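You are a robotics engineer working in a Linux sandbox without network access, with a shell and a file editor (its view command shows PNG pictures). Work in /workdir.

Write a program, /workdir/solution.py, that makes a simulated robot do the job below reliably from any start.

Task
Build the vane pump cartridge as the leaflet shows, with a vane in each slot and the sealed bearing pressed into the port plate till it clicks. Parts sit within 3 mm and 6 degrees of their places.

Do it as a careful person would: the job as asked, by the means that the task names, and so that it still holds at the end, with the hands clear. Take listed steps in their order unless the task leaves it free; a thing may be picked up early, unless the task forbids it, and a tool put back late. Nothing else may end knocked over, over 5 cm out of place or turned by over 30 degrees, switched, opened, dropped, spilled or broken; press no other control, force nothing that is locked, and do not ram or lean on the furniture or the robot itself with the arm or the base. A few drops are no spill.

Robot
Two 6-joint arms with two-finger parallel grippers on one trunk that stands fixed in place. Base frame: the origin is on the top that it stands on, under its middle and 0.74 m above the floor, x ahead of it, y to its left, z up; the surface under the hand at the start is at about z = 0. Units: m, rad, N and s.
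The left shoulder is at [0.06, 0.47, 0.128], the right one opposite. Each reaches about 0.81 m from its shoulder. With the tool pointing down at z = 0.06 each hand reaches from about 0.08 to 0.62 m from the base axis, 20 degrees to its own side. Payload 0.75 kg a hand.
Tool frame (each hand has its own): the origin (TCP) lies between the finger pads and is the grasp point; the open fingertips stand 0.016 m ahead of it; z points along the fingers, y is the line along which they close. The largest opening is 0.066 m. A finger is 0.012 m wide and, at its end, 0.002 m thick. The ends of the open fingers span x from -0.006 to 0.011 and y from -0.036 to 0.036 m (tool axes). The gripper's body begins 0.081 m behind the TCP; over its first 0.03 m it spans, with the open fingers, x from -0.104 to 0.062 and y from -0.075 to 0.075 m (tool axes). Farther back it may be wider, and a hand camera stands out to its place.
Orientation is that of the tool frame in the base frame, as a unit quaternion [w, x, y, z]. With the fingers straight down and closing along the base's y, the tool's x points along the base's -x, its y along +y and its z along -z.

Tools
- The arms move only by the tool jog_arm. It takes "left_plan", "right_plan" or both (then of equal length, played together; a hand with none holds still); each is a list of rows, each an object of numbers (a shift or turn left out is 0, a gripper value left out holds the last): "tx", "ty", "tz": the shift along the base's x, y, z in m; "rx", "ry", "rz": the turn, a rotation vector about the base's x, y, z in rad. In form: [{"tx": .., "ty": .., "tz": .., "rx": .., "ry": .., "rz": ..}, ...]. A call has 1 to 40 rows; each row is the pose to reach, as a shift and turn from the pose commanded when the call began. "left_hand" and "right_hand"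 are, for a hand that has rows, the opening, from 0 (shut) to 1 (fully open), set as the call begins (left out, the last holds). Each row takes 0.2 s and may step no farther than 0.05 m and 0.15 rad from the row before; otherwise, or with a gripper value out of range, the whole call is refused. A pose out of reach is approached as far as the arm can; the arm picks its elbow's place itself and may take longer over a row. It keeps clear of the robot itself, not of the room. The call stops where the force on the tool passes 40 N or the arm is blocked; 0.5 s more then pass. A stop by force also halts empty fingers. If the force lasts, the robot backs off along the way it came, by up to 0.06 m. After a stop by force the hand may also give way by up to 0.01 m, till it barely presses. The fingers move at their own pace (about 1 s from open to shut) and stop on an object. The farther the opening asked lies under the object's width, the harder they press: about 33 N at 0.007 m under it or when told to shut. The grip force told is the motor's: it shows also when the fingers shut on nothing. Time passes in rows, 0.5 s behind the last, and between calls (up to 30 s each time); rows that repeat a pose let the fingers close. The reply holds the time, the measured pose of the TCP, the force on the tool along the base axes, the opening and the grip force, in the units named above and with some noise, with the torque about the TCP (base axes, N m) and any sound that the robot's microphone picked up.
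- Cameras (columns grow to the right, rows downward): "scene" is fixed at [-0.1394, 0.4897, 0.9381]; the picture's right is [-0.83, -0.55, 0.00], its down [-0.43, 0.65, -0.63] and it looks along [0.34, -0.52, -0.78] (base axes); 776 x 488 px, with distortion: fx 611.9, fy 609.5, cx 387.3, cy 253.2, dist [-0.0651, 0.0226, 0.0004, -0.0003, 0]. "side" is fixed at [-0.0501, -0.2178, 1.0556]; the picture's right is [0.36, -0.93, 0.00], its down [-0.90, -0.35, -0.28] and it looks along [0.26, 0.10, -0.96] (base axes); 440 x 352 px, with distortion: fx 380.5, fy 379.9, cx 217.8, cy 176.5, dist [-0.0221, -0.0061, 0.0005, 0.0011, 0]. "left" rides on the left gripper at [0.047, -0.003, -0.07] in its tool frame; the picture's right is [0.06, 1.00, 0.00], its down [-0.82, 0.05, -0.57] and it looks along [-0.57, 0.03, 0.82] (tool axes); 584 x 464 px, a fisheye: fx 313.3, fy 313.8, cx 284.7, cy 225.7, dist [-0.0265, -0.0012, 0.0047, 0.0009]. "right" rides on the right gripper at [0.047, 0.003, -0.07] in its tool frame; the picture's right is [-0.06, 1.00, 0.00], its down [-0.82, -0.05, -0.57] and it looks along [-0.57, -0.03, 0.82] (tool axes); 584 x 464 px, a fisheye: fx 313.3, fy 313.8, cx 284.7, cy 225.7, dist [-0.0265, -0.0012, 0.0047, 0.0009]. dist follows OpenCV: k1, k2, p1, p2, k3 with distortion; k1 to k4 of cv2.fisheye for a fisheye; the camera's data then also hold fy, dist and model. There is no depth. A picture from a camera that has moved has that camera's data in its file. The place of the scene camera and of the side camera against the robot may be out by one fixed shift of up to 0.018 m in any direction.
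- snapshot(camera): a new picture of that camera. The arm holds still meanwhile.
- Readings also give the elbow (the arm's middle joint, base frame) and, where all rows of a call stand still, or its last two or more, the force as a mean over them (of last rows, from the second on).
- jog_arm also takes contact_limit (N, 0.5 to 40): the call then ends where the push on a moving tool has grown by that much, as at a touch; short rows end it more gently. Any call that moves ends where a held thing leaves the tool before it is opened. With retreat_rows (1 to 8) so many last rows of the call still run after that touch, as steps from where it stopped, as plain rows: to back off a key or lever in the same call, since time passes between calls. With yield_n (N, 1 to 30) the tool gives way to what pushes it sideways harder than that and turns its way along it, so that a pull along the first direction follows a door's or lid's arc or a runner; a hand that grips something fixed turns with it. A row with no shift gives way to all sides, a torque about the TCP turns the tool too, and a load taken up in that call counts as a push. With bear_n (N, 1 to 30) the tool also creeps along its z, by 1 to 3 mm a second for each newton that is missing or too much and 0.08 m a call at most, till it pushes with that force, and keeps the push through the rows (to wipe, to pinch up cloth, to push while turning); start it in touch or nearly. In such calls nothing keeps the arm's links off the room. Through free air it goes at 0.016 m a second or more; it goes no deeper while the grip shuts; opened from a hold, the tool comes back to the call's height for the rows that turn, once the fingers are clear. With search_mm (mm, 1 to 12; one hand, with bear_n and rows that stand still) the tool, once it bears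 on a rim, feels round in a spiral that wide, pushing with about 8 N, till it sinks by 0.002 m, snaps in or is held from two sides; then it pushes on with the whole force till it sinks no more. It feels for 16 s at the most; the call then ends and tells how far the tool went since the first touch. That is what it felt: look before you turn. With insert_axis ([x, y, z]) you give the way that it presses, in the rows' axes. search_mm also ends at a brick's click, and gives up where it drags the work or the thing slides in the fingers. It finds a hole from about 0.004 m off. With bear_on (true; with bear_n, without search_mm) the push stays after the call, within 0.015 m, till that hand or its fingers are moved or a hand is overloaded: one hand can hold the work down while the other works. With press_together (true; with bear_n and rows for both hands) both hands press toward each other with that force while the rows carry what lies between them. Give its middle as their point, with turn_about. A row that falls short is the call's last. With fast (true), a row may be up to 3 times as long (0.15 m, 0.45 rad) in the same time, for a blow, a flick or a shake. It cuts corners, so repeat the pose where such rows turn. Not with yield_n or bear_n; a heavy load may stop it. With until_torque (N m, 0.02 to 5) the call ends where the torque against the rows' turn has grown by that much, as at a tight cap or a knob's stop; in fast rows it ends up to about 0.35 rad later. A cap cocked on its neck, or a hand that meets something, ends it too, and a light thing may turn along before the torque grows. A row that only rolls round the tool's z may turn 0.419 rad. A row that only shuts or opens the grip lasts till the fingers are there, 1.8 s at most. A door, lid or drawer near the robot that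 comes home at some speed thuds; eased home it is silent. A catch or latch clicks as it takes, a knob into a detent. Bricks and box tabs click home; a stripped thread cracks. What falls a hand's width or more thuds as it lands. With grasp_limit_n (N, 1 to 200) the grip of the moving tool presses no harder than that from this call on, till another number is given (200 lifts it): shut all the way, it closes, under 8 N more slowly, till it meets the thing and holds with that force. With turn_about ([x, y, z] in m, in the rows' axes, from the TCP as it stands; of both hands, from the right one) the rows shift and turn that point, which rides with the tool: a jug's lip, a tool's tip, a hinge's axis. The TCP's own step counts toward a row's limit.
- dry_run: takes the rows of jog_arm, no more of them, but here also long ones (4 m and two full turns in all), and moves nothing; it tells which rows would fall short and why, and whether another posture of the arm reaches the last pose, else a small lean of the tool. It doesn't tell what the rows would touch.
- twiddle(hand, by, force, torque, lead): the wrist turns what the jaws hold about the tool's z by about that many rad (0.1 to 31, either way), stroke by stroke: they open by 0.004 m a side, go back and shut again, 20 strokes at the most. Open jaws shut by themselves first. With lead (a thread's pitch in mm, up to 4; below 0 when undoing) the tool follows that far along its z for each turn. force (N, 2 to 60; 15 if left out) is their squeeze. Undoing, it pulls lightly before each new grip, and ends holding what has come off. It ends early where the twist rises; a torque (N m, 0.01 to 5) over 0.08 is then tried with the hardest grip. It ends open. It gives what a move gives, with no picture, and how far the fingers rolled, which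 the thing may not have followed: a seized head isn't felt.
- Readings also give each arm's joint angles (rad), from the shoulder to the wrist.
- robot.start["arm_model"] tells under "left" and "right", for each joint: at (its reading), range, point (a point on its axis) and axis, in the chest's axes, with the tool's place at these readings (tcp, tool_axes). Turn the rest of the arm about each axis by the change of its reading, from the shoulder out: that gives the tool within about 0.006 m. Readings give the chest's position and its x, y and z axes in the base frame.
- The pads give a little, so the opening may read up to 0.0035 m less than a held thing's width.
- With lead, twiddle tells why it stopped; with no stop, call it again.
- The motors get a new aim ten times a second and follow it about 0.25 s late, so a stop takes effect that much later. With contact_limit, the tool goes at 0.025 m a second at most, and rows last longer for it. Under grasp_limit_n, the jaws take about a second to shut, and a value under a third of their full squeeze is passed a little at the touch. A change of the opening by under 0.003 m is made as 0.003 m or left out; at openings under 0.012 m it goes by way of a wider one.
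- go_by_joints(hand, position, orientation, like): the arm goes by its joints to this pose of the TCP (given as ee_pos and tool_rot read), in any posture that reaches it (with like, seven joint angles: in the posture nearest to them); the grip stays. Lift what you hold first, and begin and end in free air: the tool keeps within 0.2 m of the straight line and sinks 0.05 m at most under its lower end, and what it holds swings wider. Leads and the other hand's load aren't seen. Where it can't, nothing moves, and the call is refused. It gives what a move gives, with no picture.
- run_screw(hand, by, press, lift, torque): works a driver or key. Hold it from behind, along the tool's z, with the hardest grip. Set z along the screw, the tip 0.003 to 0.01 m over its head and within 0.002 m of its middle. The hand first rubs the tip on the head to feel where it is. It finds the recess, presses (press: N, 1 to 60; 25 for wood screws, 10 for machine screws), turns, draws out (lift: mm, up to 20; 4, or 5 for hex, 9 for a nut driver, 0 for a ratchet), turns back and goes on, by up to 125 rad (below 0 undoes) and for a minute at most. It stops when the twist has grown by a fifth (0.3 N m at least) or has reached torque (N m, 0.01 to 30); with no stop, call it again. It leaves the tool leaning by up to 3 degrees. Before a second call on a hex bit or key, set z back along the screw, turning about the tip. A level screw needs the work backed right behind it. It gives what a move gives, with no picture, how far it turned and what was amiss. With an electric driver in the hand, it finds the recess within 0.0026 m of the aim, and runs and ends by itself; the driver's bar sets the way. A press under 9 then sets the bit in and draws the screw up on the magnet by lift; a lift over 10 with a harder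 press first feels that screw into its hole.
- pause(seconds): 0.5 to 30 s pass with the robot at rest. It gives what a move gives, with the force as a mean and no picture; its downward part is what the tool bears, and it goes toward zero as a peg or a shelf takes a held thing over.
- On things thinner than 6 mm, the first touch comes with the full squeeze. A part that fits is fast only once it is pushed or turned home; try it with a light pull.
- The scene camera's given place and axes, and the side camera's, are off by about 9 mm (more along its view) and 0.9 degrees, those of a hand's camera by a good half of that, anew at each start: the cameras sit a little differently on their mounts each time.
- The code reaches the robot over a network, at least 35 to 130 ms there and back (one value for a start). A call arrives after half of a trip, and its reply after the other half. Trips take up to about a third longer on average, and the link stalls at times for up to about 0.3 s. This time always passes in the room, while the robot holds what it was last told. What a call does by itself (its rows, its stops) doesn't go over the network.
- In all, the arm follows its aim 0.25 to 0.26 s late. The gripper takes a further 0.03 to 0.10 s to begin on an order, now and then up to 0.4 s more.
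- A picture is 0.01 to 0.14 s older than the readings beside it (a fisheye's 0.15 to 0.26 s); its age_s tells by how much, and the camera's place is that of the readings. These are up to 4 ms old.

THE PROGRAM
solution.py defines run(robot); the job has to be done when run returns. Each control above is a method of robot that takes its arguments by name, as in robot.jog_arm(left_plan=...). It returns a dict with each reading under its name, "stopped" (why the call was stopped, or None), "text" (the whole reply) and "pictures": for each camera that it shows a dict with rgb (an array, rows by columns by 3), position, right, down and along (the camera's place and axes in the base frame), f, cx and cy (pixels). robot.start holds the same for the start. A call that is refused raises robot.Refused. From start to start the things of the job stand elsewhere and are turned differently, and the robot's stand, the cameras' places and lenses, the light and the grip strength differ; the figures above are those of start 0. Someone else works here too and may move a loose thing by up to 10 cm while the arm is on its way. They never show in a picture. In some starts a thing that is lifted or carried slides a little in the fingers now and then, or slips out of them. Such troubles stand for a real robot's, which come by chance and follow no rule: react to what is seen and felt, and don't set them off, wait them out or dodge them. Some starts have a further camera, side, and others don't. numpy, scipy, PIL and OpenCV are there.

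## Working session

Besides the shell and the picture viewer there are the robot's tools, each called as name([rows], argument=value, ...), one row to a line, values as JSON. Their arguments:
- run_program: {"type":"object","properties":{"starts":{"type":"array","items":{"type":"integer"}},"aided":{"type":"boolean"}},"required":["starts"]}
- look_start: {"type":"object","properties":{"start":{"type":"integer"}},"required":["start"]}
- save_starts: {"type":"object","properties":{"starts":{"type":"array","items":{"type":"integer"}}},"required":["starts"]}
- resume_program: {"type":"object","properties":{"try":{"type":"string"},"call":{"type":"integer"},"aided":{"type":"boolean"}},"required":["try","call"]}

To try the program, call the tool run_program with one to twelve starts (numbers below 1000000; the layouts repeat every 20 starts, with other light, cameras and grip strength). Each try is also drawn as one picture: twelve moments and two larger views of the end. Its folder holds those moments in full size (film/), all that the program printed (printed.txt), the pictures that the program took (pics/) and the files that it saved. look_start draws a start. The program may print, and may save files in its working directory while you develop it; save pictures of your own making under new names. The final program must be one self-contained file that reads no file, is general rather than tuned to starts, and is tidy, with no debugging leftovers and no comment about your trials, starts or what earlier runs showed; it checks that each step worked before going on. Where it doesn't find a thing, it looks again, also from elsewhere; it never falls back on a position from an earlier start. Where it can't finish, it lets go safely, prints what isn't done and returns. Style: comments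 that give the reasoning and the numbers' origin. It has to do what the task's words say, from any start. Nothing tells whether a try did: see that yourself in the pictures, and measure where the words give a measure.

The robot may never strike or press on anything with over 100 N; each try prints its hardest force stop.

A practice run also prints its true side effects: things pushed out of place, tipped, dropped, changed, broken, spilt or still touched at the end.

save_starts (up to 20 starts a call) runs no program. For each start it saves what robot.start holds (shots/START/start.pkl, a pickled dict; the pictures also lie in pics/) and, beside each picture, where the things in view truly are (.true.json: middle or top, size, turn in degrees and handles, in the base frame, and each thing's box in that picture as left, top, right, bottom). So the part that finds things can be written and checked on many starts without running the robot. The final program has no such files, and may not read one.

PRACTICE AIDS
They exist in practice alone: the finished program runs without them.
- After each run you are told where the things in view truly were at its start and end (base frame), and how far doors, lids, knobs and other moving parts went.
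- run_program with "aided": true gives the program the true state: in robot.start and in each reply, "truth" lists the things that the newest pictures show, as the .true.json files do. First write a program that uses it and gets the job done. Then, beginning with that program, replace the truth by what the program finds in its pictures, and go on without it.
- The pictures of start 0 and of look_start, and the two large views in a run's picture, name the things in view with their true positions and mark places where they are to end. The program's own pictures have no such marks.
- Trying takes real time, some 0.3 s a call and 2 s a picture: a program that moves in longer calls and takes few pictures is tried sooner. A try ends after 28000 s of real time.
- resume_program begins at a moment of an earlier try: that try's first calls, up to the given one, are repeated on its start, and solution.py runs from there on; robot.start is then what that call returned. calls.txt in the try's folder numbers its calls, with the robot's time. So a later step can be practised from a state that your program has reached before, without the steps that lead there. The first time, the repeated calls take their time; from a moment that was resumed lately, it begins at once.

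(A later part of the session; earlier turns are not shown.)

run_program(starts=[0,1,2,3,4,5,6,7,8,9])

```text
start 0: the program ran to its end; ended at 65 s after 38 calls; force stops 0; side effects: none; picture: runs/009_start0/film.png
truly, at the start (base frame, m): cam ring middle [0.161, 0.188, 0.012], turned 87.0 degrees; slotted rotor middle [0.391, 0.188, 0.036], turned 44.0 degrees; carbon vane middle [0.204, -0.12, 0.016], turned -30.0 degrees; carbon vane middle [0.188, -0.148, 0.016], turned -30.0 degrees; carbon vane middle [0.172, -0.175, 0.016], turned -30.0 degrees; carbon vane middle [0.156, -0.203, 0.016], turned -30.0 degrees; carbon vane middle [0.14, -0.231, 0.016], turned -30.0 degrees; carbon vane middle [0.124, -0.258, 0.016], turned -30.0 degrees; port plate middle [0.358, -0.176, 0.01], turned 64.0 degrees; sealed bearing middle [0.343, -0.375, 0.005], turned -66.0 degrees; rotor block middle [0.27, 0.285, 0.008], turned -90.0 degrees; vane rack middle [0.164, -0.189, 0.006], turned -120.0 degrees; vane sets carton middle [0.68, 0.51, 0.025], turned -94.0 degrees; leaflet middle [0.565, -0.081, 0.133], turned -92.0 degrees
truly, at the end (base frame, m): cam ring middle [0.161, 0.188, 0.012], turned 87.0 degrees; slotted rotor middle [0.391, 0.188, 0.036], turned 44.0 degrees; carbon vane middle [0.204, -0.12, 0.016], turned -30.0 degrees; carbon vane middle [0.188, -0.148, 0.016], turned -30.0 degrees; carbon vane middle [0.172, -0.175, 0.016], turned -30.0 degrees; carbon vane middle [0.156, -0.203, 0.016], turned -30.0 degrees; carbon vane middle [0.14, -0.231, 0.016], turned -30.0 degrees; carbon vane middle [0.124, -0.258, 0.016], turned -30.0 degrees; port plate middle [0.358, -0.176, 0.01], turned 64.0 degrees; sealed bearing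 middle [0.343, -0.375, 0.005], turned -66.0 degrees; rotor block middle [0.27, 0.285, 0.008], turned -90.0 degrees; vane rack middle [0.164, -0.189, 0.006], turned -120.0 degrees
[ 0.22 -0.02  0.04] 0.8586293525143215
True [ 56.62   8.02 -77.7 ]
0 True True
1 True True
2 True True
3 True True
0 0 [ 0.25 -0.05  0.17] True
1 0 [ 0.23 -0.03  0.16] True
2 0 [ 0.19 -0.04  0.17] True
3 0 [ 0.19 -0.13  0.17] True
True [ 55.69   0.9  -74.81]
0 True True
1 True True
2 True True
3 True True
0 0 [0.24 0.01 0.18] True
1 0 [ 0.22 -0.01  0.16] True
2 0 [ 0.19 -0.    0.18] True
3 0 [0.19 0.09 0.17] True

start 1: the program crashed; ended at 24 s after 19 calls; force stops 0; side effects: none; picture: runs/009_start1/film.png
truly, at the start (base frame, m): cam ring middle [0.343, 0.204, 0.012], turned -156.0 degrees; slotted rotor middle [0.184, 0.051, 0.036], turned -18.0 degrees; carbon vane middle [0.271, -0.125, 0.016], turned -11.0 degrees; carbon vane middle [0.265, -0.156, 0.016], turned -11.0 degrees; carbon vane middle [0.259, -0.188, 0.016], turned -11.0 degrees; carbon vane middle [0.252, -0.219, 0.016], turned -11.0 degrees; carbon vane middle [0.246, -0.25, 0.016], turned -11.0 degrees; carbon vane middle [0.239, -0.282, 0.016], turned -11.0 degrees; port plate middle [0.376, -0.09, 0.01], turned 80.0 degrees; sealed bearing middle [0.424, -0.331, 0.005], turned 16.0 degrees; vane rack middle [0.255, -0.203, 0.006], turned -101.0 degrees; leaflet middle [0.627, 0.144, 0.133], turned -88.0 degrees; rotor block middle [0.32, 0.335, 0.008], turned -90.0 degrees
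truly, at the end (base frame, m): cam ring middle [0.343, 0.204, 0.012], turned -156.0 degrees; slotted rotor middle [0.184, 0.051, 0.036], turned -18.0 degrees; carbon vane middle [0.271, -0.125, 0.016], turned -11.0 degrees; carbon vane middle [0.265, -0.156, 0.016], turned -11.0 degrees; carbon vane middle [0.259, -0.188, 0.016], turned -11.0 degrees; carbon vane middle [0.252, -0.219, 0.016], turned -11.0 degrees; carbon vane middle [0.246, -0.25, 0.016], turned -11.0 degrees; carbon vane middle [0.239, -0.282, 0.016], turned -11.0 degrees; port plate middle [0.376, -0.09, 0.01], turned 80.0 degrees; sealed bearing middle [0.424, -0.331, 0.005], turned 16.0 degrees; vane rack middle [0.255, -0.203, 0.006], turned -101.0 degrees; leaflet middle [0.627, 0.144, 0.133], turned -88.0 degrees; rotor block middle [0.32, 0.335, 0.008], turned -90.0 degrees
[0.29 0.08 0.04] 0.7796400526530665
True [ 52.21   3.34 -83.9 ]
0 True True
1 True True
2 True True
3 True False
0 5 [0.32 0.03 0.17] False
1 10 [0.28 0.04 0.17] False
Traceback (most recent call last):
  File "solution.py", line 727, in run
    print(k,more,T[:3,3],arm.move(T,hold=2)); keep(robot,arm,f'cal_{side}{k}')
                         ~~~~~~~~^^^^^^^^^^
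  File "solution.py", line 648, in move
    return self.follow([q for a, b in zip(poses, poses[1:]) for q in self.line_to(a, b, step)], hold, **options)
           ~~~~~~~~~~~^^^^^^^^^^^^^^^^^^^^^^^^^^^^^^^^^^^^^^^^^^^^^^^^^^^^^^^^^^^^^^^^^^^^^^^^^^^^^^^^^^^^^^^^^^
  File "solution.py", line 618, in follow
    if not self.call(aims[:n], **options):
           ~~~~~~~~~^^^^^^^^^^^^^^^^^^^^^
  File "solution.py", line 606, in call
    self.take_command()
    ~~~~~~~~~~~~~~~~~^^
  File "solution.py", line 592, in take_command
    self.reply = self.robot.go_by_joints(
                 ~~~~~~~~~~~~~~~~~~~~~~~^
Refused: it found no way there; nothing moved

start 2: the program crashed; ended at 23 s after 14 calls; force stops 0; side effects: none; picture: runs/009_start2/film.png
truly, at the start (base frame, m): cam ring middle [0.446, 0.18, 0.012], turned 104.0 degrees; slotted rotor middle [0.348, 0.325, 0.033], turned 54.0 degrees; carbon vane middle [0.242, -0.094, 0.016], turned 8.0 degrees; carbon vane middle [0.246, -0.126, 0.016], turned 8.0 degrees; carbon vane middle [0.25, -0.158, 0.016], turned 8.0 degrees; carbon vane middle [0.255, -0.189, 0.016], turned 8.0 degrees; carbon vane middle [0.259, -0.221, 0.016], turned 8.0 degrees; carbon vane middle [0.263, -0.253, 0.016], turned 8.0 degrees; port plate middle [0.262, 0.212, 0.01], turned 97.0 degrees; sealed bearing middle [0.141, 0.066, 0.005], turned -15.0 degrees; vane rack middle [0.253, -0.173, 0.006], turned -82.0 degrees; rotor block middle [0.271, 0.324, 0.008], turned -93.0 degrees; leaflet middle [0.627, 0.139, 0.133], turned -92.0 degrees
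truly, at the end (base frame, m): cam ring middle [0.446, 0.18, 0.012], turned 104.0 degrees; slotted rotor middle [0.348, 0.325, 0.033], turned 54.0 degrees; carbon vane middle [0.242, -0.094, 0.016], turned 8.0 degrees; carbon vane middle [0.246, -0.126, 0.016], turned 8.0 degrees; carbon vane middle [0.25, -0.158, 0.016], turned 8.0 degrees; carbon vane middle [0.255, -0.189, 0.016], turned 8.0 degrees; carbon vane middle [0.259, -0.221, 0.016], turned 8.0 degrees; carbon vane middle [0.263, -0.253, 0.016], turned 8.0 degrees; port plate middle [0.262, 0.212, 0.01], turned 97.0 degrees; sealed bearing middle [0.141, 0.066, 0.005], turned -15.0 degrees; vane rack middle [0.253, -0.173, 0.006], turned -82.0 degrees; rotor block middle [0.271, 0.324, 0.008], turned -93.0 degrees; leaflet middle [0.627, 0.139, 0.133], turned -92.0 degrees
[0.28 0.06 0.04] 0.8499120526765537
True [ 46.48   3.65 -67.69]
0 True True
1 True True
2 True True
3 True True
0 0 [0.3  0.02 0.18] True
Traceback (most recent call last):
  File "solution.py", line 727, in run
    print(k,more,T[:3,3],arm.move(T,hold=2)); keep(robot,arm,f'cal_{side}{k}')
                         ~~~~~~~~^^^^^^^^^^
  File "solution.py", line 648, in move
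    return self.follow([q for a, b in zip(poses, poses[1:]) for q in self.line_to(a, b, step)], hold, **options)
           ~~~~~~~~~~~^^^^^^^^^^^^^^^^^^^^^^^^^^^^^^^^^^^^^^^^^^^^^^^^^^^^^^^^^^^^^^^^^^^^^^^^^^^^^^^^^^^^^^^^^^
  File "solution.py", line 618, in follow
    if not self.call(aims[:n], **options):
           ~~~~~~~~~^^^^^^^^^^^^^^^^^^^^^
  File "solution.py", line 606, in call
    self.take_command()
    ~~~~~~~~~~~~~~~~~^^
  File "solution.py", line 592, in take_command
    self.reply = self.robot.go_by_joints(
                 ~~~~~~~~~~~~~~~~~~~~~~~^
Refused: it found no way there; nothing moved

start 3: the program ran to its end; ended at 66 s after 38 calls; force stops 0; side effects: none; picture: runs/009_start3/film.png
truly, at the start (base frame, m): cam ring middle [0.381, 0.166, 0.012], turned 141.0 degrees; slotted rotor middle [0.091, 0.033, 0.036], turned -7.0 degrees; carbon vane middle [0.195, -0.137, 0.016], turned 24.0 degrees; carbon vane middle [0.208, -0.167, 0.016], turned 24.0 degrees; carbon vane middle [0.221, -0.196, 0.016], turned 24.0 degrees; carbon vane middle [0.234, -0.225, 0.016], turned 24.0 degrees; carbon vane middle [0.247, -0.254, 0.016], turned 24.0 degrees; carbon vane middle [0.26, -0.284, 0.016], turned 24.0 degrees; port plate middle [0.399, -0.033, 0.01], turned -155.0 degrees; sealed bearing middle [0.107, -0.203, 0.005], turned 42.0 degrees; vane rack middle [0.227, -0.211, 0.006], turned -66.0 degrees; leaflet middle [0.587, 0.106, 0.133], turned -92.0 degrees; rotor block middle [0.27, 0.285, 0.008], turned -90.0 degrees
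truly, at the end (base frame, m): cam ring middle [0.381, 0.166, 0.012], turned 141.0 degrees; slotted rotor middle [0.091, 0.033, 0.036], turned -7.0 degrees; carbon vane middle [0.195, -0.137, 0.016], turned 24.0 degrees; carbon vane middle [0.208, -0.167, 0.016], turned 24.0 degrees; carbon vane middle [0.221, -0.196, 0.016], turned 24.0 degrees; carbon vane middle [0.234, -0.225, 0.016], turned 24.0 degrees; carbon vane middle [0.247, -0.254, 0.016], turned 24.0 degrees; carbon vane middle [0.26, -0.284, 0.016], turned 24.0 degrees; port plate middle [0.399, -0.033, 0.01], turned -155.0 degrees; sealed bearing middle [0.107, -0.203, 0.005], turned 42.0 degrees; rotor block middle [0.27, 0.285, 0.008], turned -90.0 degrees; vane rack middle [0.227, -0.211, 0.006], turned -66.0 degrees
[ 0.26 -0.01  0.04] 0.8914647952464968
True [ 50.24   0.64 -72.95]
0 True True
1 True True
2 True True
3 True True
0 0 [ 0.27 -0.05  0.18] True
1 0 [ 0.25 -0.02  0.17] True
2 0 [ 0.22 -0.02  0.18] True
3 0 [ 0.21 -0.12  0.17] True
True [ 51.71  -3.76 -70.4 ]
0 True True
1 True True
2 True True
3 True True
0 0 [0.27 0.03 0.18] True
1 0 [0.25 0.   0.17] True
2 0 [0.22 0.01 0.18] True
3 0 [0.21 0.1  0.17] True

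start 4: the program crashed; ended at 21 s after 12 calls; force stops 0; side effects: none; picture: runs/009_start4/film.png
truly, at the start (base frame, m): cam ring middle [0.4, 0.196, 0.012], turned -69.0 degrees; slotted rotor middle [0.176, 0.246, 0.036], turned 110.0 degrees; carbon vane middle [0.297, -0.124, 0.016], turned -12.0 degrees; carbon vane middle [0.29, -0.155, 0.016], turned -12.0 degrees; carbon vane middle [0.283, -0.187, 0.016], turned -12.0 degrees; carbon vane middle [0.276, -0.218, 0.016], turned -12.0 degrees; carbon vane middle [0.27, -0.249, 0.016], turned -12.0 degrees; carbon vane middle [0.263, -0.281, 0.016], turned -12.0 degrees; port plate middle [0.396, -0.104, 0.01], turned 53.0 degrees; sealed bearing middle [0.398, 0.054, 0.005], turned 66.0 degrees; vane rack middle [0.28, -0.202, 0.006], turned -102.0 degrees; leaflet middle [0.589, -0.055, 0.133], turned -89.0 degrees; rotor block middle [0.32, 0.335, 0.008], turned -90.0 degrees
truly, at the end (base frame, m): cam ring middle [0.4, 0.196, 0.012], turned -69.0 degrees; slotted rotor middle [0.176, 0.246, 0.036], turned 110.0 degrees; carbon vane middle [0.297, -0.124, 0.016], turned -12.0 degrees; carbon vane middle [0.29, -0.155, 0.016], turned -12.0 degrees; carbon vane middle [0.283, -0.187, 0.016], turned -12.0 degrees; carbon vane middle [0.276, -0.218, 0.016], turned -12.0 degrees; carbon vane middle [0.27, -0.249, 0.016], turned -12.0 degrees; carbon vane middle [0.263, -0.281, 0.016], turned -12.0 degrees; port plate middle [0.396, -0.104, 0.01], turned 53.0 degrees; sealed bearing middle [0.398, 0.054, 0.005], turned 66.0 degrees; vane rack middle [0.28, -0.202, 0.006], turned -102.0 degrees; leaflet middle [0.589, -0.055, 0.133], turned -89.0 degrees; rotor block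 middle [0.32, 0.335, 0.008], turned -90.0 degrees
[0.25 0.04 0.04] 0.869246690535292
True [ 45.34  -0.78 -68.76]
0 True True
1 True True
2 True True
3 True True
Traceback (most recent call last):
  File "solution.py", line 727, in run
    print(k,more,T[:3,3],arm.move(T,hold=2)); keep(robot,arm,f'cal_{side}{k}')
                         ~~~~~~~~^^^^^^^^^^
  File "solution.py", line 648, in move
    return self.follow([q for a, b in zip(poses, poses[1:]) for q in self.line_to(a, b, step)], hold, **options)
           ~~~~~~~~~~~^^^^^^^^^^^^^^^^^^^^^^^^^^^^^^^^^^^^^^^^^^^^^^^^^^^^^^^^^^^^^^^^^^^^^^^^^^^^^^^^^^^^^^^^^^
  File "solution.py", line 618, in follow
    if not self.call(aims[:n], **options):
           ~~~~~~~~~^^^^^^^^^^^^^^^^^^^^^
  File "solution.py", line 606, in call
    self.take_command()
    ~~~~~~~~~~~~~~~~~^^
  File "solution.py", line 592, in take_command
    self.reply = self.robot.go_by_joints(
                 ~~~~~~~~~~~~~~~~~~~~~~~^
Refused: it found no way there; nothing moved

start 5: the program ran to its end; ended at 66 s after 38 calls; force stops 0; side effects: none; picture: runs/009_start5/film.png
truly, at the start (base frame, m): cam ring middle [0.376, -0.079, 0.012], turned -102.0 degrees; slotted rotor middle [0.382, 0.189, 0.036], turned 91.0 degrees; carbon vane middle [0.155, -0.253, 0.016], turned 35.0 degrees; carbon vane middle [0.174, -0.28, 0.016], turned 35.0 degrees; carbon vane middle [0.192, -0.306, 0.016], turned 35.0 degrees; carbon vane middle [0.21, -0.332, 0.016], turned 35.0 degrees; carbon vane middle [0.228, -0.358, 0.016], turned 35.0 degrees; carbon vane middle [0.246, -0.385, 0.016], turned 35.0 degrees; port plate middle [0.012, -0.143, 0.01], turned -44.0 degrees; sealed bearing middle [0.427, -0.205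, 0.005], turned -154.0 degrees; vane rack middle [0.201, -0.319, 0.006], turned -55.0 degrees; vane sets carton middle [0.68, 0.41, 0.025], turned -94.0 degrees; rotor block middle [0.27, 0.185, 0.008], turned -90.0 degrees
truly, at the end (base frame, m): cam ring middle [0.376, -0.079, 0.012], turned -102.0 degrees; slotted rotor middle [0.382, 0.189, 0.036], turned 91.0 degrees; carbon vane middle [0.155, -0.253, 0.016], turned 35.0 degrees; carbon vane middle [0.174, -0.28, 0.016], turned 35.0 degrees; carbon vane middle [0.192, -0.306, 0.016], turned 35.0 degrees; carbon vane middle [0.21, -0.332, 0.016], turned 35.0 degrees; carbon vane middle [0.228, -0.358, 0.016], turned 35.0 degrees; carbon vane middle [0.246, -0.385, 0.016], turned 35.0 degrees; port plate middle [0.012, -0.143, 0.01], turned -44.0 degrees; sealed bearing middle [0.427, -0.205, 0.005], turned -154.0 degrees; vane rack middle [0.201, -0.319, 0.006], turned -55.0 degrees; rotor block middle [0.27, 0.185, 0.008], turned -90.0 degrees
[ 0.23 -0.12  0.04] 0.9216886940169386
True [ 47.37   4.44 -71.41]
0 True True
1 True True
2 True True
3 True True
0 0 [ 0.25 -0.16  0.18] True
1 0 [ 0.23 -0.13  0.17] True
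2 0 [ 0.19 -0.13  0.18] True
3 0 [ 0.18 -0.23  0.17] True
True [ 46.22  -2.   -80.66]
0 True True
1 True True
2 True True
3 True True
0 10 [ 0.27 -0.05  0.18] True
1 15 [ 0.22 -0.06  0.18] True
2 10 [ 0.16 -0.08  0.18] True
3 0 [ 0.2  -0.    0.16] True

start 6: the program ran to its end; ended at 64 s after 40 calls; force stops 2, the hardest at 80 N; side effects: none; picture: runs/009_start6/film.png
truly, at the start (base frame, m): cam ring middle [0.158, 0.119, 0.012], turned -27.0 degrees; slotted rotor middle [0.397, 0.204, 0.036], turned 27.0 degrees; carbon vane middle [0.167, -0.051, 0.016], turned -13.0 degrees; carbon vane middle [0.16, -0.082, 0.016], turned -13.0 degrees; carbon vane middle [0.153, -0.113, 0.016], turned -13.0 degrees; carbon vane middle [0.145, -0.144, 0.016], turned -13.0 degrees; carbon vane middle [0.138, -0.175, 0.016], turned -13.0 degrees; carbon vane middle [0.13, -0.207, 0.016], turned -13.0 degrees; port plate middle [0.376, -0.135, 0.01], turned -17.0 degrees; sealed bearing middle [0.416, 0.06, 0.005], turned -137.0 degrees; vane rack middle [0.149, -0.129, 0.006], turned -103.0 degrees; leaflet middle [0.605, 0.182, 0.133], turned -75.0 degrees; rotor block middle [0.32, 0.335, 0.008], turned -90.0 degrees
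truly, at the end (base frame, m): cam ring middle [0.158, 0.119, 0.012], turned -27.0 degrees; slotted rotor middle [0.397, 0.204, 0.036], turned 27.0 degrees; carbon vane middle [0.167, -0.051, 0.016], turned -13.0 degrees; carbon vane middle [0.16, -0.082, 0.016], turned -13.0 degrees; carbon vane middle [0.153, -0.113, 0.016], turned -13.0 degrees; carbon vane middle [0.145, -0.144, 0.016], turned -13.0 degrees; carbon vane middle [0.138, -0.175, 0.016], turned -13.0 degrees; carbon vane middle [0.13, -0.207, 0.016], turned -13.0 degrees; port plate middle [0.376, -0.135, 0.01], turned -17.0 degrees; sealed bearing middle [0.416, 0.06, 0.005], turned -137.0 degrees; rotor block middle [0.32, 0.335, 0.008], turned -90.0 degrees
[0.29 0.03 0.04] 0.8164901273310864
True [ 45.31   0.14 -72.77]
0 True True
1 True True
2 True True
3 True False
0 0 [ 0.31 -0.01  0.18] False
1 5 [0.28 0.   0.17] False
2 0 [0.25 0.01 0.18] False
3 0 [ 0.24 -0.08  0.17] True
True [ 45.24  -7.21 -73.92]
0 True True
1 True True
2 True True
3 True True
0 0 [0.31 0.07 0.18] True
1 0 [0.29 0.05 0.16] True
2 0 [0.25 0.05 0.18] True
3 0 [0.24 0.14 0.16] True

start 7: the program crashed; ended at 23 s after 14 calls; force stops 0; side effects: none; picture: runs/009_start7/film.png
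truly, at the start (base frame, m): cam ring middle [0.19, 0.19, 0.012], turned 144.0 degrees; slotted rotor middle [0.444, 0.127, 0.036], turned 44.0 degrees; carbon vane middle [0.151, -0.04, 0.016], turned -22.0 degrees; carbon vane middle [0.139, -0.07, 0.016], turned -22.0 degrees; carbon vane middle [0.127, -0.1, 0.016], turned -22.0 degrees; carbon vane middle [0.115, -0.129, 0.016], turned -22.0 degrees; carbon vane middle [0.103, -0.159, 0.016], turned -22.0 degrees; carbon vane middle [0.091, -0.189, 0.016], turned -22.0 degrees; port plate middle [0.418, -0.086, 0.01], turned -44.0 degrees; sealed bearing middle [0.529, -0.16, 0.005], turned -42.0 degrees; vane rack middle [0.121, -0.115, 0.006], turned -112.0 degrees; leaflet middle [0.61, 0.117, 0.133], turned -90.0 degrees; rotor block middle [0.32, 0.335, 0.008], turned -90.0 degrees
truly, at the end (base frame, m): cam ring middle [0.19, 0.19, 0.012], turned 144.0 degrees; slotted rotor middle [0.444, 0.127, 0.036], turned 44.0 degrees; carbon vane middle [0.151, -0.04, 0.016], turned -22.0 degrees; carbon vane middle [0.139, -0.07, 0.016], turned -22.0 degrees; carbon vane middle [0.127, -0.1, 0.016], turned -22.0 degrees; carbon vane middle [0.115, -0.129, 0.016], turned -22.0 degrees; carbon vane middle [0.103, -0.159, 0.016], turned -22.0 degrees; carbon vane middle [0.091, -0.189, 0.016], turned -22.0 degrees; port plate middle [0.418, -0.086, 0.01], turned -44.0 degrees; sealed bearing middle [0.529, -0.16, 0.005], turned -42.0 degrees; vane rack middle [0.121, -0.115, 0.006], turned -112.0 degrees; leaflet middle [0.61, 0.117, 0.133], turned -90.0 degrees; rotor block middle [0.32, 0.335, 0.008], turned -90.0 degrees
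[0.3  0.04 0.04] 0.862264271021569
True [ 45.85   1.03 -74.91]
0 True True
1 True True
2 True True
3 True True
0 0 [ 0.31 -0.    0.18] True
Traceback (most recent call last):
  File "solution.py", line 727, in run
    print(k,more,T[:3,3],arm.move(T,hold=2)); keep(robot,arm,f'cal_{side}{k}')
                         ~~~~~~~~^^^^^^^^^^
  File "solution.py", line 648, in move
    return self.follow([q for a, b in zip(poses, poses[1:]) for q in self.line_to(a, b, step)], hold, **options)
           ~~~~~~~~~~~^^^^^^^^^^^^^^^^^^^^^^^^^^^^^^^^^^^^^^^^^^^^^^^^^^^^^^^^^^^^^^^^^^^^^^^^^^^^^^^^^^^^^^^^^^
  File "solution.py", line 618, in follow
    if not self.call(aims[:n], **options):
           ~~~~~~~~~^^^^^^^^^^^^^^^^^^^^^
  File "solution.py", line 606, in call
    self.take_command()
    ~~~~~~~~~~~~~~~~~^^
  File "solution.py", line 592, in take_command
    self.reply = self.robot.go_by_joints(
                 ~~~~~~~~~~~~~~~~~~~~~~~^
Refused: it found no way there; nothing moved

start 8: the program crashed; ended at 21 s after 12 calls; force stops 0; side effects: none; picture: runs/009_start8/film.png
truly, at the start (base frame, m): cam ring middle [0.321, 0.216, 0.012], turned -126.0 degrees; slotted rotor middle [0.384, 0.08, 0.033], turned 44.0 degrees; carbon vane middle [0.282, -0.135, 0.016], turned 0.0 degrees; carbon vane middle [0.282, -0.167, 0.016], turned 0.0 degrees; carbon vane middle [0.282, -0.199, 0.016], turned 0.0 degrees; carbon vane middle [0.282, -0.231, 0.016], turned 0.0 degrees; carbon vane middle [0.281, -0.263, 0.016], turned 0.0 degrees; carbon vane middle [0.281, -0.295, 0.016], turned 0.0 degrees; port plate middle [0.397, -0.102, 0.01], turned 116.0 degrees; sealed bearing middle [0.152, -0.19, 0.005], turned -103.0 degrees; vane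 rack middle [0.282, -0.215, 0.006], turned -90.0 degrees; leaflet middle [0.595, 0.017, 0.133], turned -93.0 degrees; rotor block middle [0.32, 0.335, 0.008], turned -90.0 degrees
truly, at the end (base frame, m): cam ring middle [0.321, 0.216, 0.012], turned -126.0 degrees; slotted rotor middle [0.384, 0.08, 0.033], turned 44.0 degrees; carbon vane middle [0.282, -0.135, 0.016], turned 0.0 degrees; carbon vane middle [0.282, -0.167, 0.016], turned 0.0 degrees; carbon vane middle [0.282, -0.199, 0.016], turned 0.0 degrees; carbon vane middle [0.282, -0.231, 0.016], turned 0.0 degrees; carbon vane middle [0.281, -0.263, 0.016], turned 0.0 degrees; carbon vane middle [0.281, -0.295, 0.016], turned 0.0 degrees; port plate middle [0.397, -0.102, 0.01], turned 116.0 degrees; sealed bearing middle [0.152, -0.19, 0.005], turned -103.0 degrees; vane rack middle [0.282, -0.215, 0.006], turned -90.0 degrees; leaflet middle [0.595, 0.017, 0.133], turned -93.0 degrees; rotor block middle [0.32, 0.335, 0.008], turned -90.0 degrees
[0.26 0.08 0.04] 0.8669096238136688
True [ 52.23   1.33 -76.27]
0 True True
1 True True
2 True True
3 True True
Traceback (most recent call last):
  File "solution.py", line 727, in run
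    print(k,more,T[:3,3],arm.move(T,hold=2)); keep(robot,arm,f'cal_{side}{k}')
                         ~~~~~~~~^^^^^^^^^^
  File "solution.py", line 648, in move
    return self.follow([q for a, b in zip(poses, poses[1:]) for q in self.line_to(a, b, step)], hold, **options)
           ~~~~~~~~~~~^^^^^^^^^^^^^^^^^^^^^^^^^^^^^^^^^^^^^^^^^^^^^^^^^^^^^^^^^^^^^^^^^^^^^^^^^^^^^^^^^^^^^^^^^^
  File "solution.py", line 618, in follow
    if not self.call(aims[:n], **options):
           ~~~~~~~~~^^^^^^^^^^^^^^^^^^^^^
  File "solution.py", line 606, in call
    self.take_command()
    ~~~~~~~~~~~~~~~~~^^
  File "solution.py", line 592, in take_command
    self.reply = self.robot.go_by_joints(
                 ~~~~~~~~~~~~~~~~~~~~~~~^
Refused: it found no way there; nothing moved

start 9: the program ran to its end; ended at 69 s after 38 calls; force stops 0; side effects: none; picture: runs/009_start9/film.png
truly, at the start (base frame, m): cam ring middle [0.438, 0.168, 0.012], turned -129.0 degrees; slotted rotor middle [0.427, 0.381, 0.036], turned -8.0 degrees; carbon vane middle [0.28, 0.007, 0.016], turned -13.0 degrees; carbon vane middle [0.273, -0.024, 0.016], turned -13.0 degrees; carbon vane middle [0.265, -0.055, 0.016], turned -13.0 degrees; carbon vane middle [0.258, -0.087, 0.016], turned -13.0 degrees; carbon vane middle [0.251, -0.118, 0.016], turned -13.0 degrees; carbon vane middle [0.243, -0.149, 0.016], turned -13.0 degrees; port plate middle [0.425, -0.172, 0.01], turned 7.0 degrees; sealed bearing middle [0.408, 0.027, 0.005], turned -112.0 degrees; vane rack middle [0.262, -0.071, 0.006], turned -103.0 degrees; rotor block middle [0.32, 0.435, 0.008], turned -90.0 degrees; leaflet middle [0.671, 0.196, 0.133], turned -86.0 degrees
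truly, at the end (base frame, m): cam ring middle [0.438, 0.168, 0.012], turned -129.0 degrees; slotted rotor middle [0.427, 0.381, 0.036], turned -8.0 degrees; carbon vane middle [0.28, 0.007, 0.016], turned -13.0 degrees; carbon vane middle [0.273, -0.024, 0.016], turned -13.0 degrees; carbon vane middle [0.265, -0.055, 0.016], turned -13.0 degrees; carbon vane middle [0.258, -0.087, 0.016], turned -13.0 degrees; carbon vane middle [0.251, -0.118, 0.016], turned -13.0 degrees; carbon vane middle [0.243, -0.149, 0.016], turned -13.0 degrees; port plate middle [0.425, -0.172, 0.01], turned 7.0 degrees; sealed bearing middle [0.408, 0.027, 0.005], turned -112.0 degrees; rotor block middle [0.32, 0.435, 0.008], turned -90.0 degrees
[0.26 0.16 0.04] 0.7965332930547985
True [ 48.25   1.83 -67.2 ]
0 True True
1 True True
2 True True
3 True True
0 20 [0.32 0.06 0.19] True
1 20 [0.24 0.09 0.19] True
2 20 [0.16 0.11 0.19] True
3 0 [0.23 0.04 0.17] True
True [ 50.21  -5.84 -82.2 ]
0 True True
1 True True
2 True True
3 True True
0 0 [0.28 0.2  0.17] True
1 0 [0.26 0.18 0.16] True
2 0 [0.23 0.18 0.17] True
3 0 [0.21 0.26 0.16] True
```

```bash
cd /workdir; ls runs; cat runs/*_start9/printed.txt
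```

```text
002_start0
003_start0
004_start0
005_start0
006_start0
007_start0
008_start0
009_start0
009_start1
009_start2
009_start3
009_start4
009_start5
009_start6
009_start7
009_start8
009_start9
[0.26 0.16 0.04] 0.7965332930547985
True [ 48.25   1.83 -67.2 ]
0 True True
1 True True
2 True True
3 True True
0 20 [0.32 0.06 0.19] True
1 20 [0.24 0.09 0.19] True
2 20 [0.16 0.11 0.19] True
3 0 [0.23 0.04 0.17] True
True [ 50.21  -5.84 -82.2 ]
0 True True
1 True True
2 True True
3 True True
0 0 [0.28 0.2  0.17] True
1 0 [0.26 0.18 0.16] True
2 0 [0.23 0.18 0.17] True
3 0 [0.21 0.26 0.16] True
```

```bash
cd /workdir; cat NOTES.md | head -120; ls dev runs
```

```text
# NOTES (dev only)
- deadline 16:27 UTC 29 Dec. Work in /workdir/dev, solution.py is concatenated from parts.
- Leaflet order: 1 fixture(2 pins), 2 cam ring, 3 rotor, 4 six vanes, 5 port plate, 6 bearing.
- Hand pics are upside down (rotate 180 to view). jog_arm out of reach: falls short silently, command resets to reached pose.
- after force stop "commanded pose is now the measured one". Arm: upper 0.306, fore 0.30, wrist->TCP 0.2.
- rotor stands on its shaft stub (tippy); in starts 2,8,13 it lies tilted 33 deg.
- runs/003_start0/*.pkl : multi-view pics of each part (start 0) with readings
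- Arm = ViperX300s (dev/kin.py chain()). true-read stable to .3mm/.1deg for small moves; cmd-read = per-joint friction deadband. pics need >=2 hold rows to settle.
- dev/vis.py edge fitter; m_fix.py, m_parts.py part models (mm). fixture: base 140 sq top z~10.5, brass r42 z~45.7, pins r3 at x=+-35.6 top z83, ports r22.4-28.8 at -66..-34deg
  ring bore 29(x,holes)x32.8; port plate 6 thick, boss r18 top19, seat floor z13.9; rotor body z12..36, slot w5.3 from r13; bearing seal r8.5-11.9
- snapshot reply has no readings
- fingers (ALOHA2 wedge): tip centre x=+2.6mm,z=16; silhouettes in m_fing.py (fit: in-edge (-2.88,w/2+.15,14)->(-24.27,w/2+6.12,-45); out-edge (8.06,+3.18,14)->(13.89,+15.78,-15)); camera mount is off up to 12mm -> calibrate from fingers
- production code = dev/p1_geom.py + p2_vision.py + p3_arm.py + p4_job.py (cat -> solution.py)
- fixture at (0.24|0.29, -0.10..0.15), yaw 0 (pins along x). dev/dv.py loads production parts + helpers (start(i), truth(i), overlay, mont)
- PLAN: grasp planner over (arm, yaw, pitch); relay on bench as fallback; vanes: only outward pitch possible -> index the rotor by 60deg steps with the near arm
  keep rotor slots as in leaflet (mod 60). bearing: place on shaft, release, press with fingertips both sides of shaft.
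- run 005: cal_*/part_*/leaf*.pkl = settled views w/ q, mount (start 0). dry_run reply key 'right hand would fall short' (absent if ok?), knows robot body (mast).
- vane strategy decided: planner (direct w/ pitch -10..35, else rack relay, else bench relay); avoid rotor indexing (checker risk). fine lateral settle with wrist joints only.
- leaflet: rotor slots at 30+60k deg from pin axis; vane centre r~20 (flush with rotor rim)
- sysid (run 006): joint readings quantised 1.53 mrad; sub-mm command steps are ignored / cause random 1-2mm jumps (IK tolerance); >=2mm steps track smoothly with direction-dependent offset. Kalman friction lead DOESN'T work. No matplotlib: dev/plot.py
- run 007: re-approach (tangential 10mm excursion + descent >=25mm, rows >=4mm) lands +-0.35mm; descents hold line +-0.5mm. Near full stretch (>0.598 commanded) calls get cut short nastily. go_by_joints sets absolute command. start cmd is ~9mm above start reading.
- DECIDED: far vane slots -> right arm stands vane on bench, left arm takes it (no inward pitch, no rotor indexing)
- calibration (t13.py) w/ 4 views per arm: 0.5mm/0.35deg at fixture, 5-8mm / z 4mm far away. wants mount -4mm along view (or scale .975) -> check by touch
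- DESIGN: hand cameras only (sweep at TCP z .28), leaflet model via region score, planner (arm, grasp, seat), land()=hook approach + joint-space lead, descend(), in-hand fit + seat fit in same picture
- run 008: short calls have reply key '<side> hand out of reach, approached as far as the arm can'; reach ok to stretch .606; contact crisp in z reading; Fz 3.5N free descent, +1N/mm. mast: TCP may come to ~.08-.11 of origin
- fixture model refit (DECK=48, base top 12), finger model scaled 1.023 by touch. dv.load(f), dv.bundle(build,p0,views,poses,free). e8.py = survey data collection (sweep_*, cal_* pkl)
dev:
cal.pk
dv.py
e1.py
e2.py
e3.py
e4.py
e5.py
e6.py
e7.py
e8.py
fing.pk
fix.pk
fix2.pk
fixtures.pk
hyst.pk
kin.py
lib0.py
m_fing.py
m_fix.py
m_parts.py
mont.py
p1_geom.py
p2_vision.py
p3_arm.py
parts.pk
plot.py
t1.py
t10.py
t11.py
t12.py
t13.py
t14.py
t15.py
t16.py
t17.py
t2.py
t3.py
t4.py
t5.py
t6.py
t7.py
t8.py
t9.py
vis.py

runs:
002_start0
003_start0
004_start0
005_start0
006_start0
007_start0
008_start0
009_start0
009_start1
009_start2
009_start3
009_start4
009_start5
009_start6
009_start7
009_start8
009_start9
```

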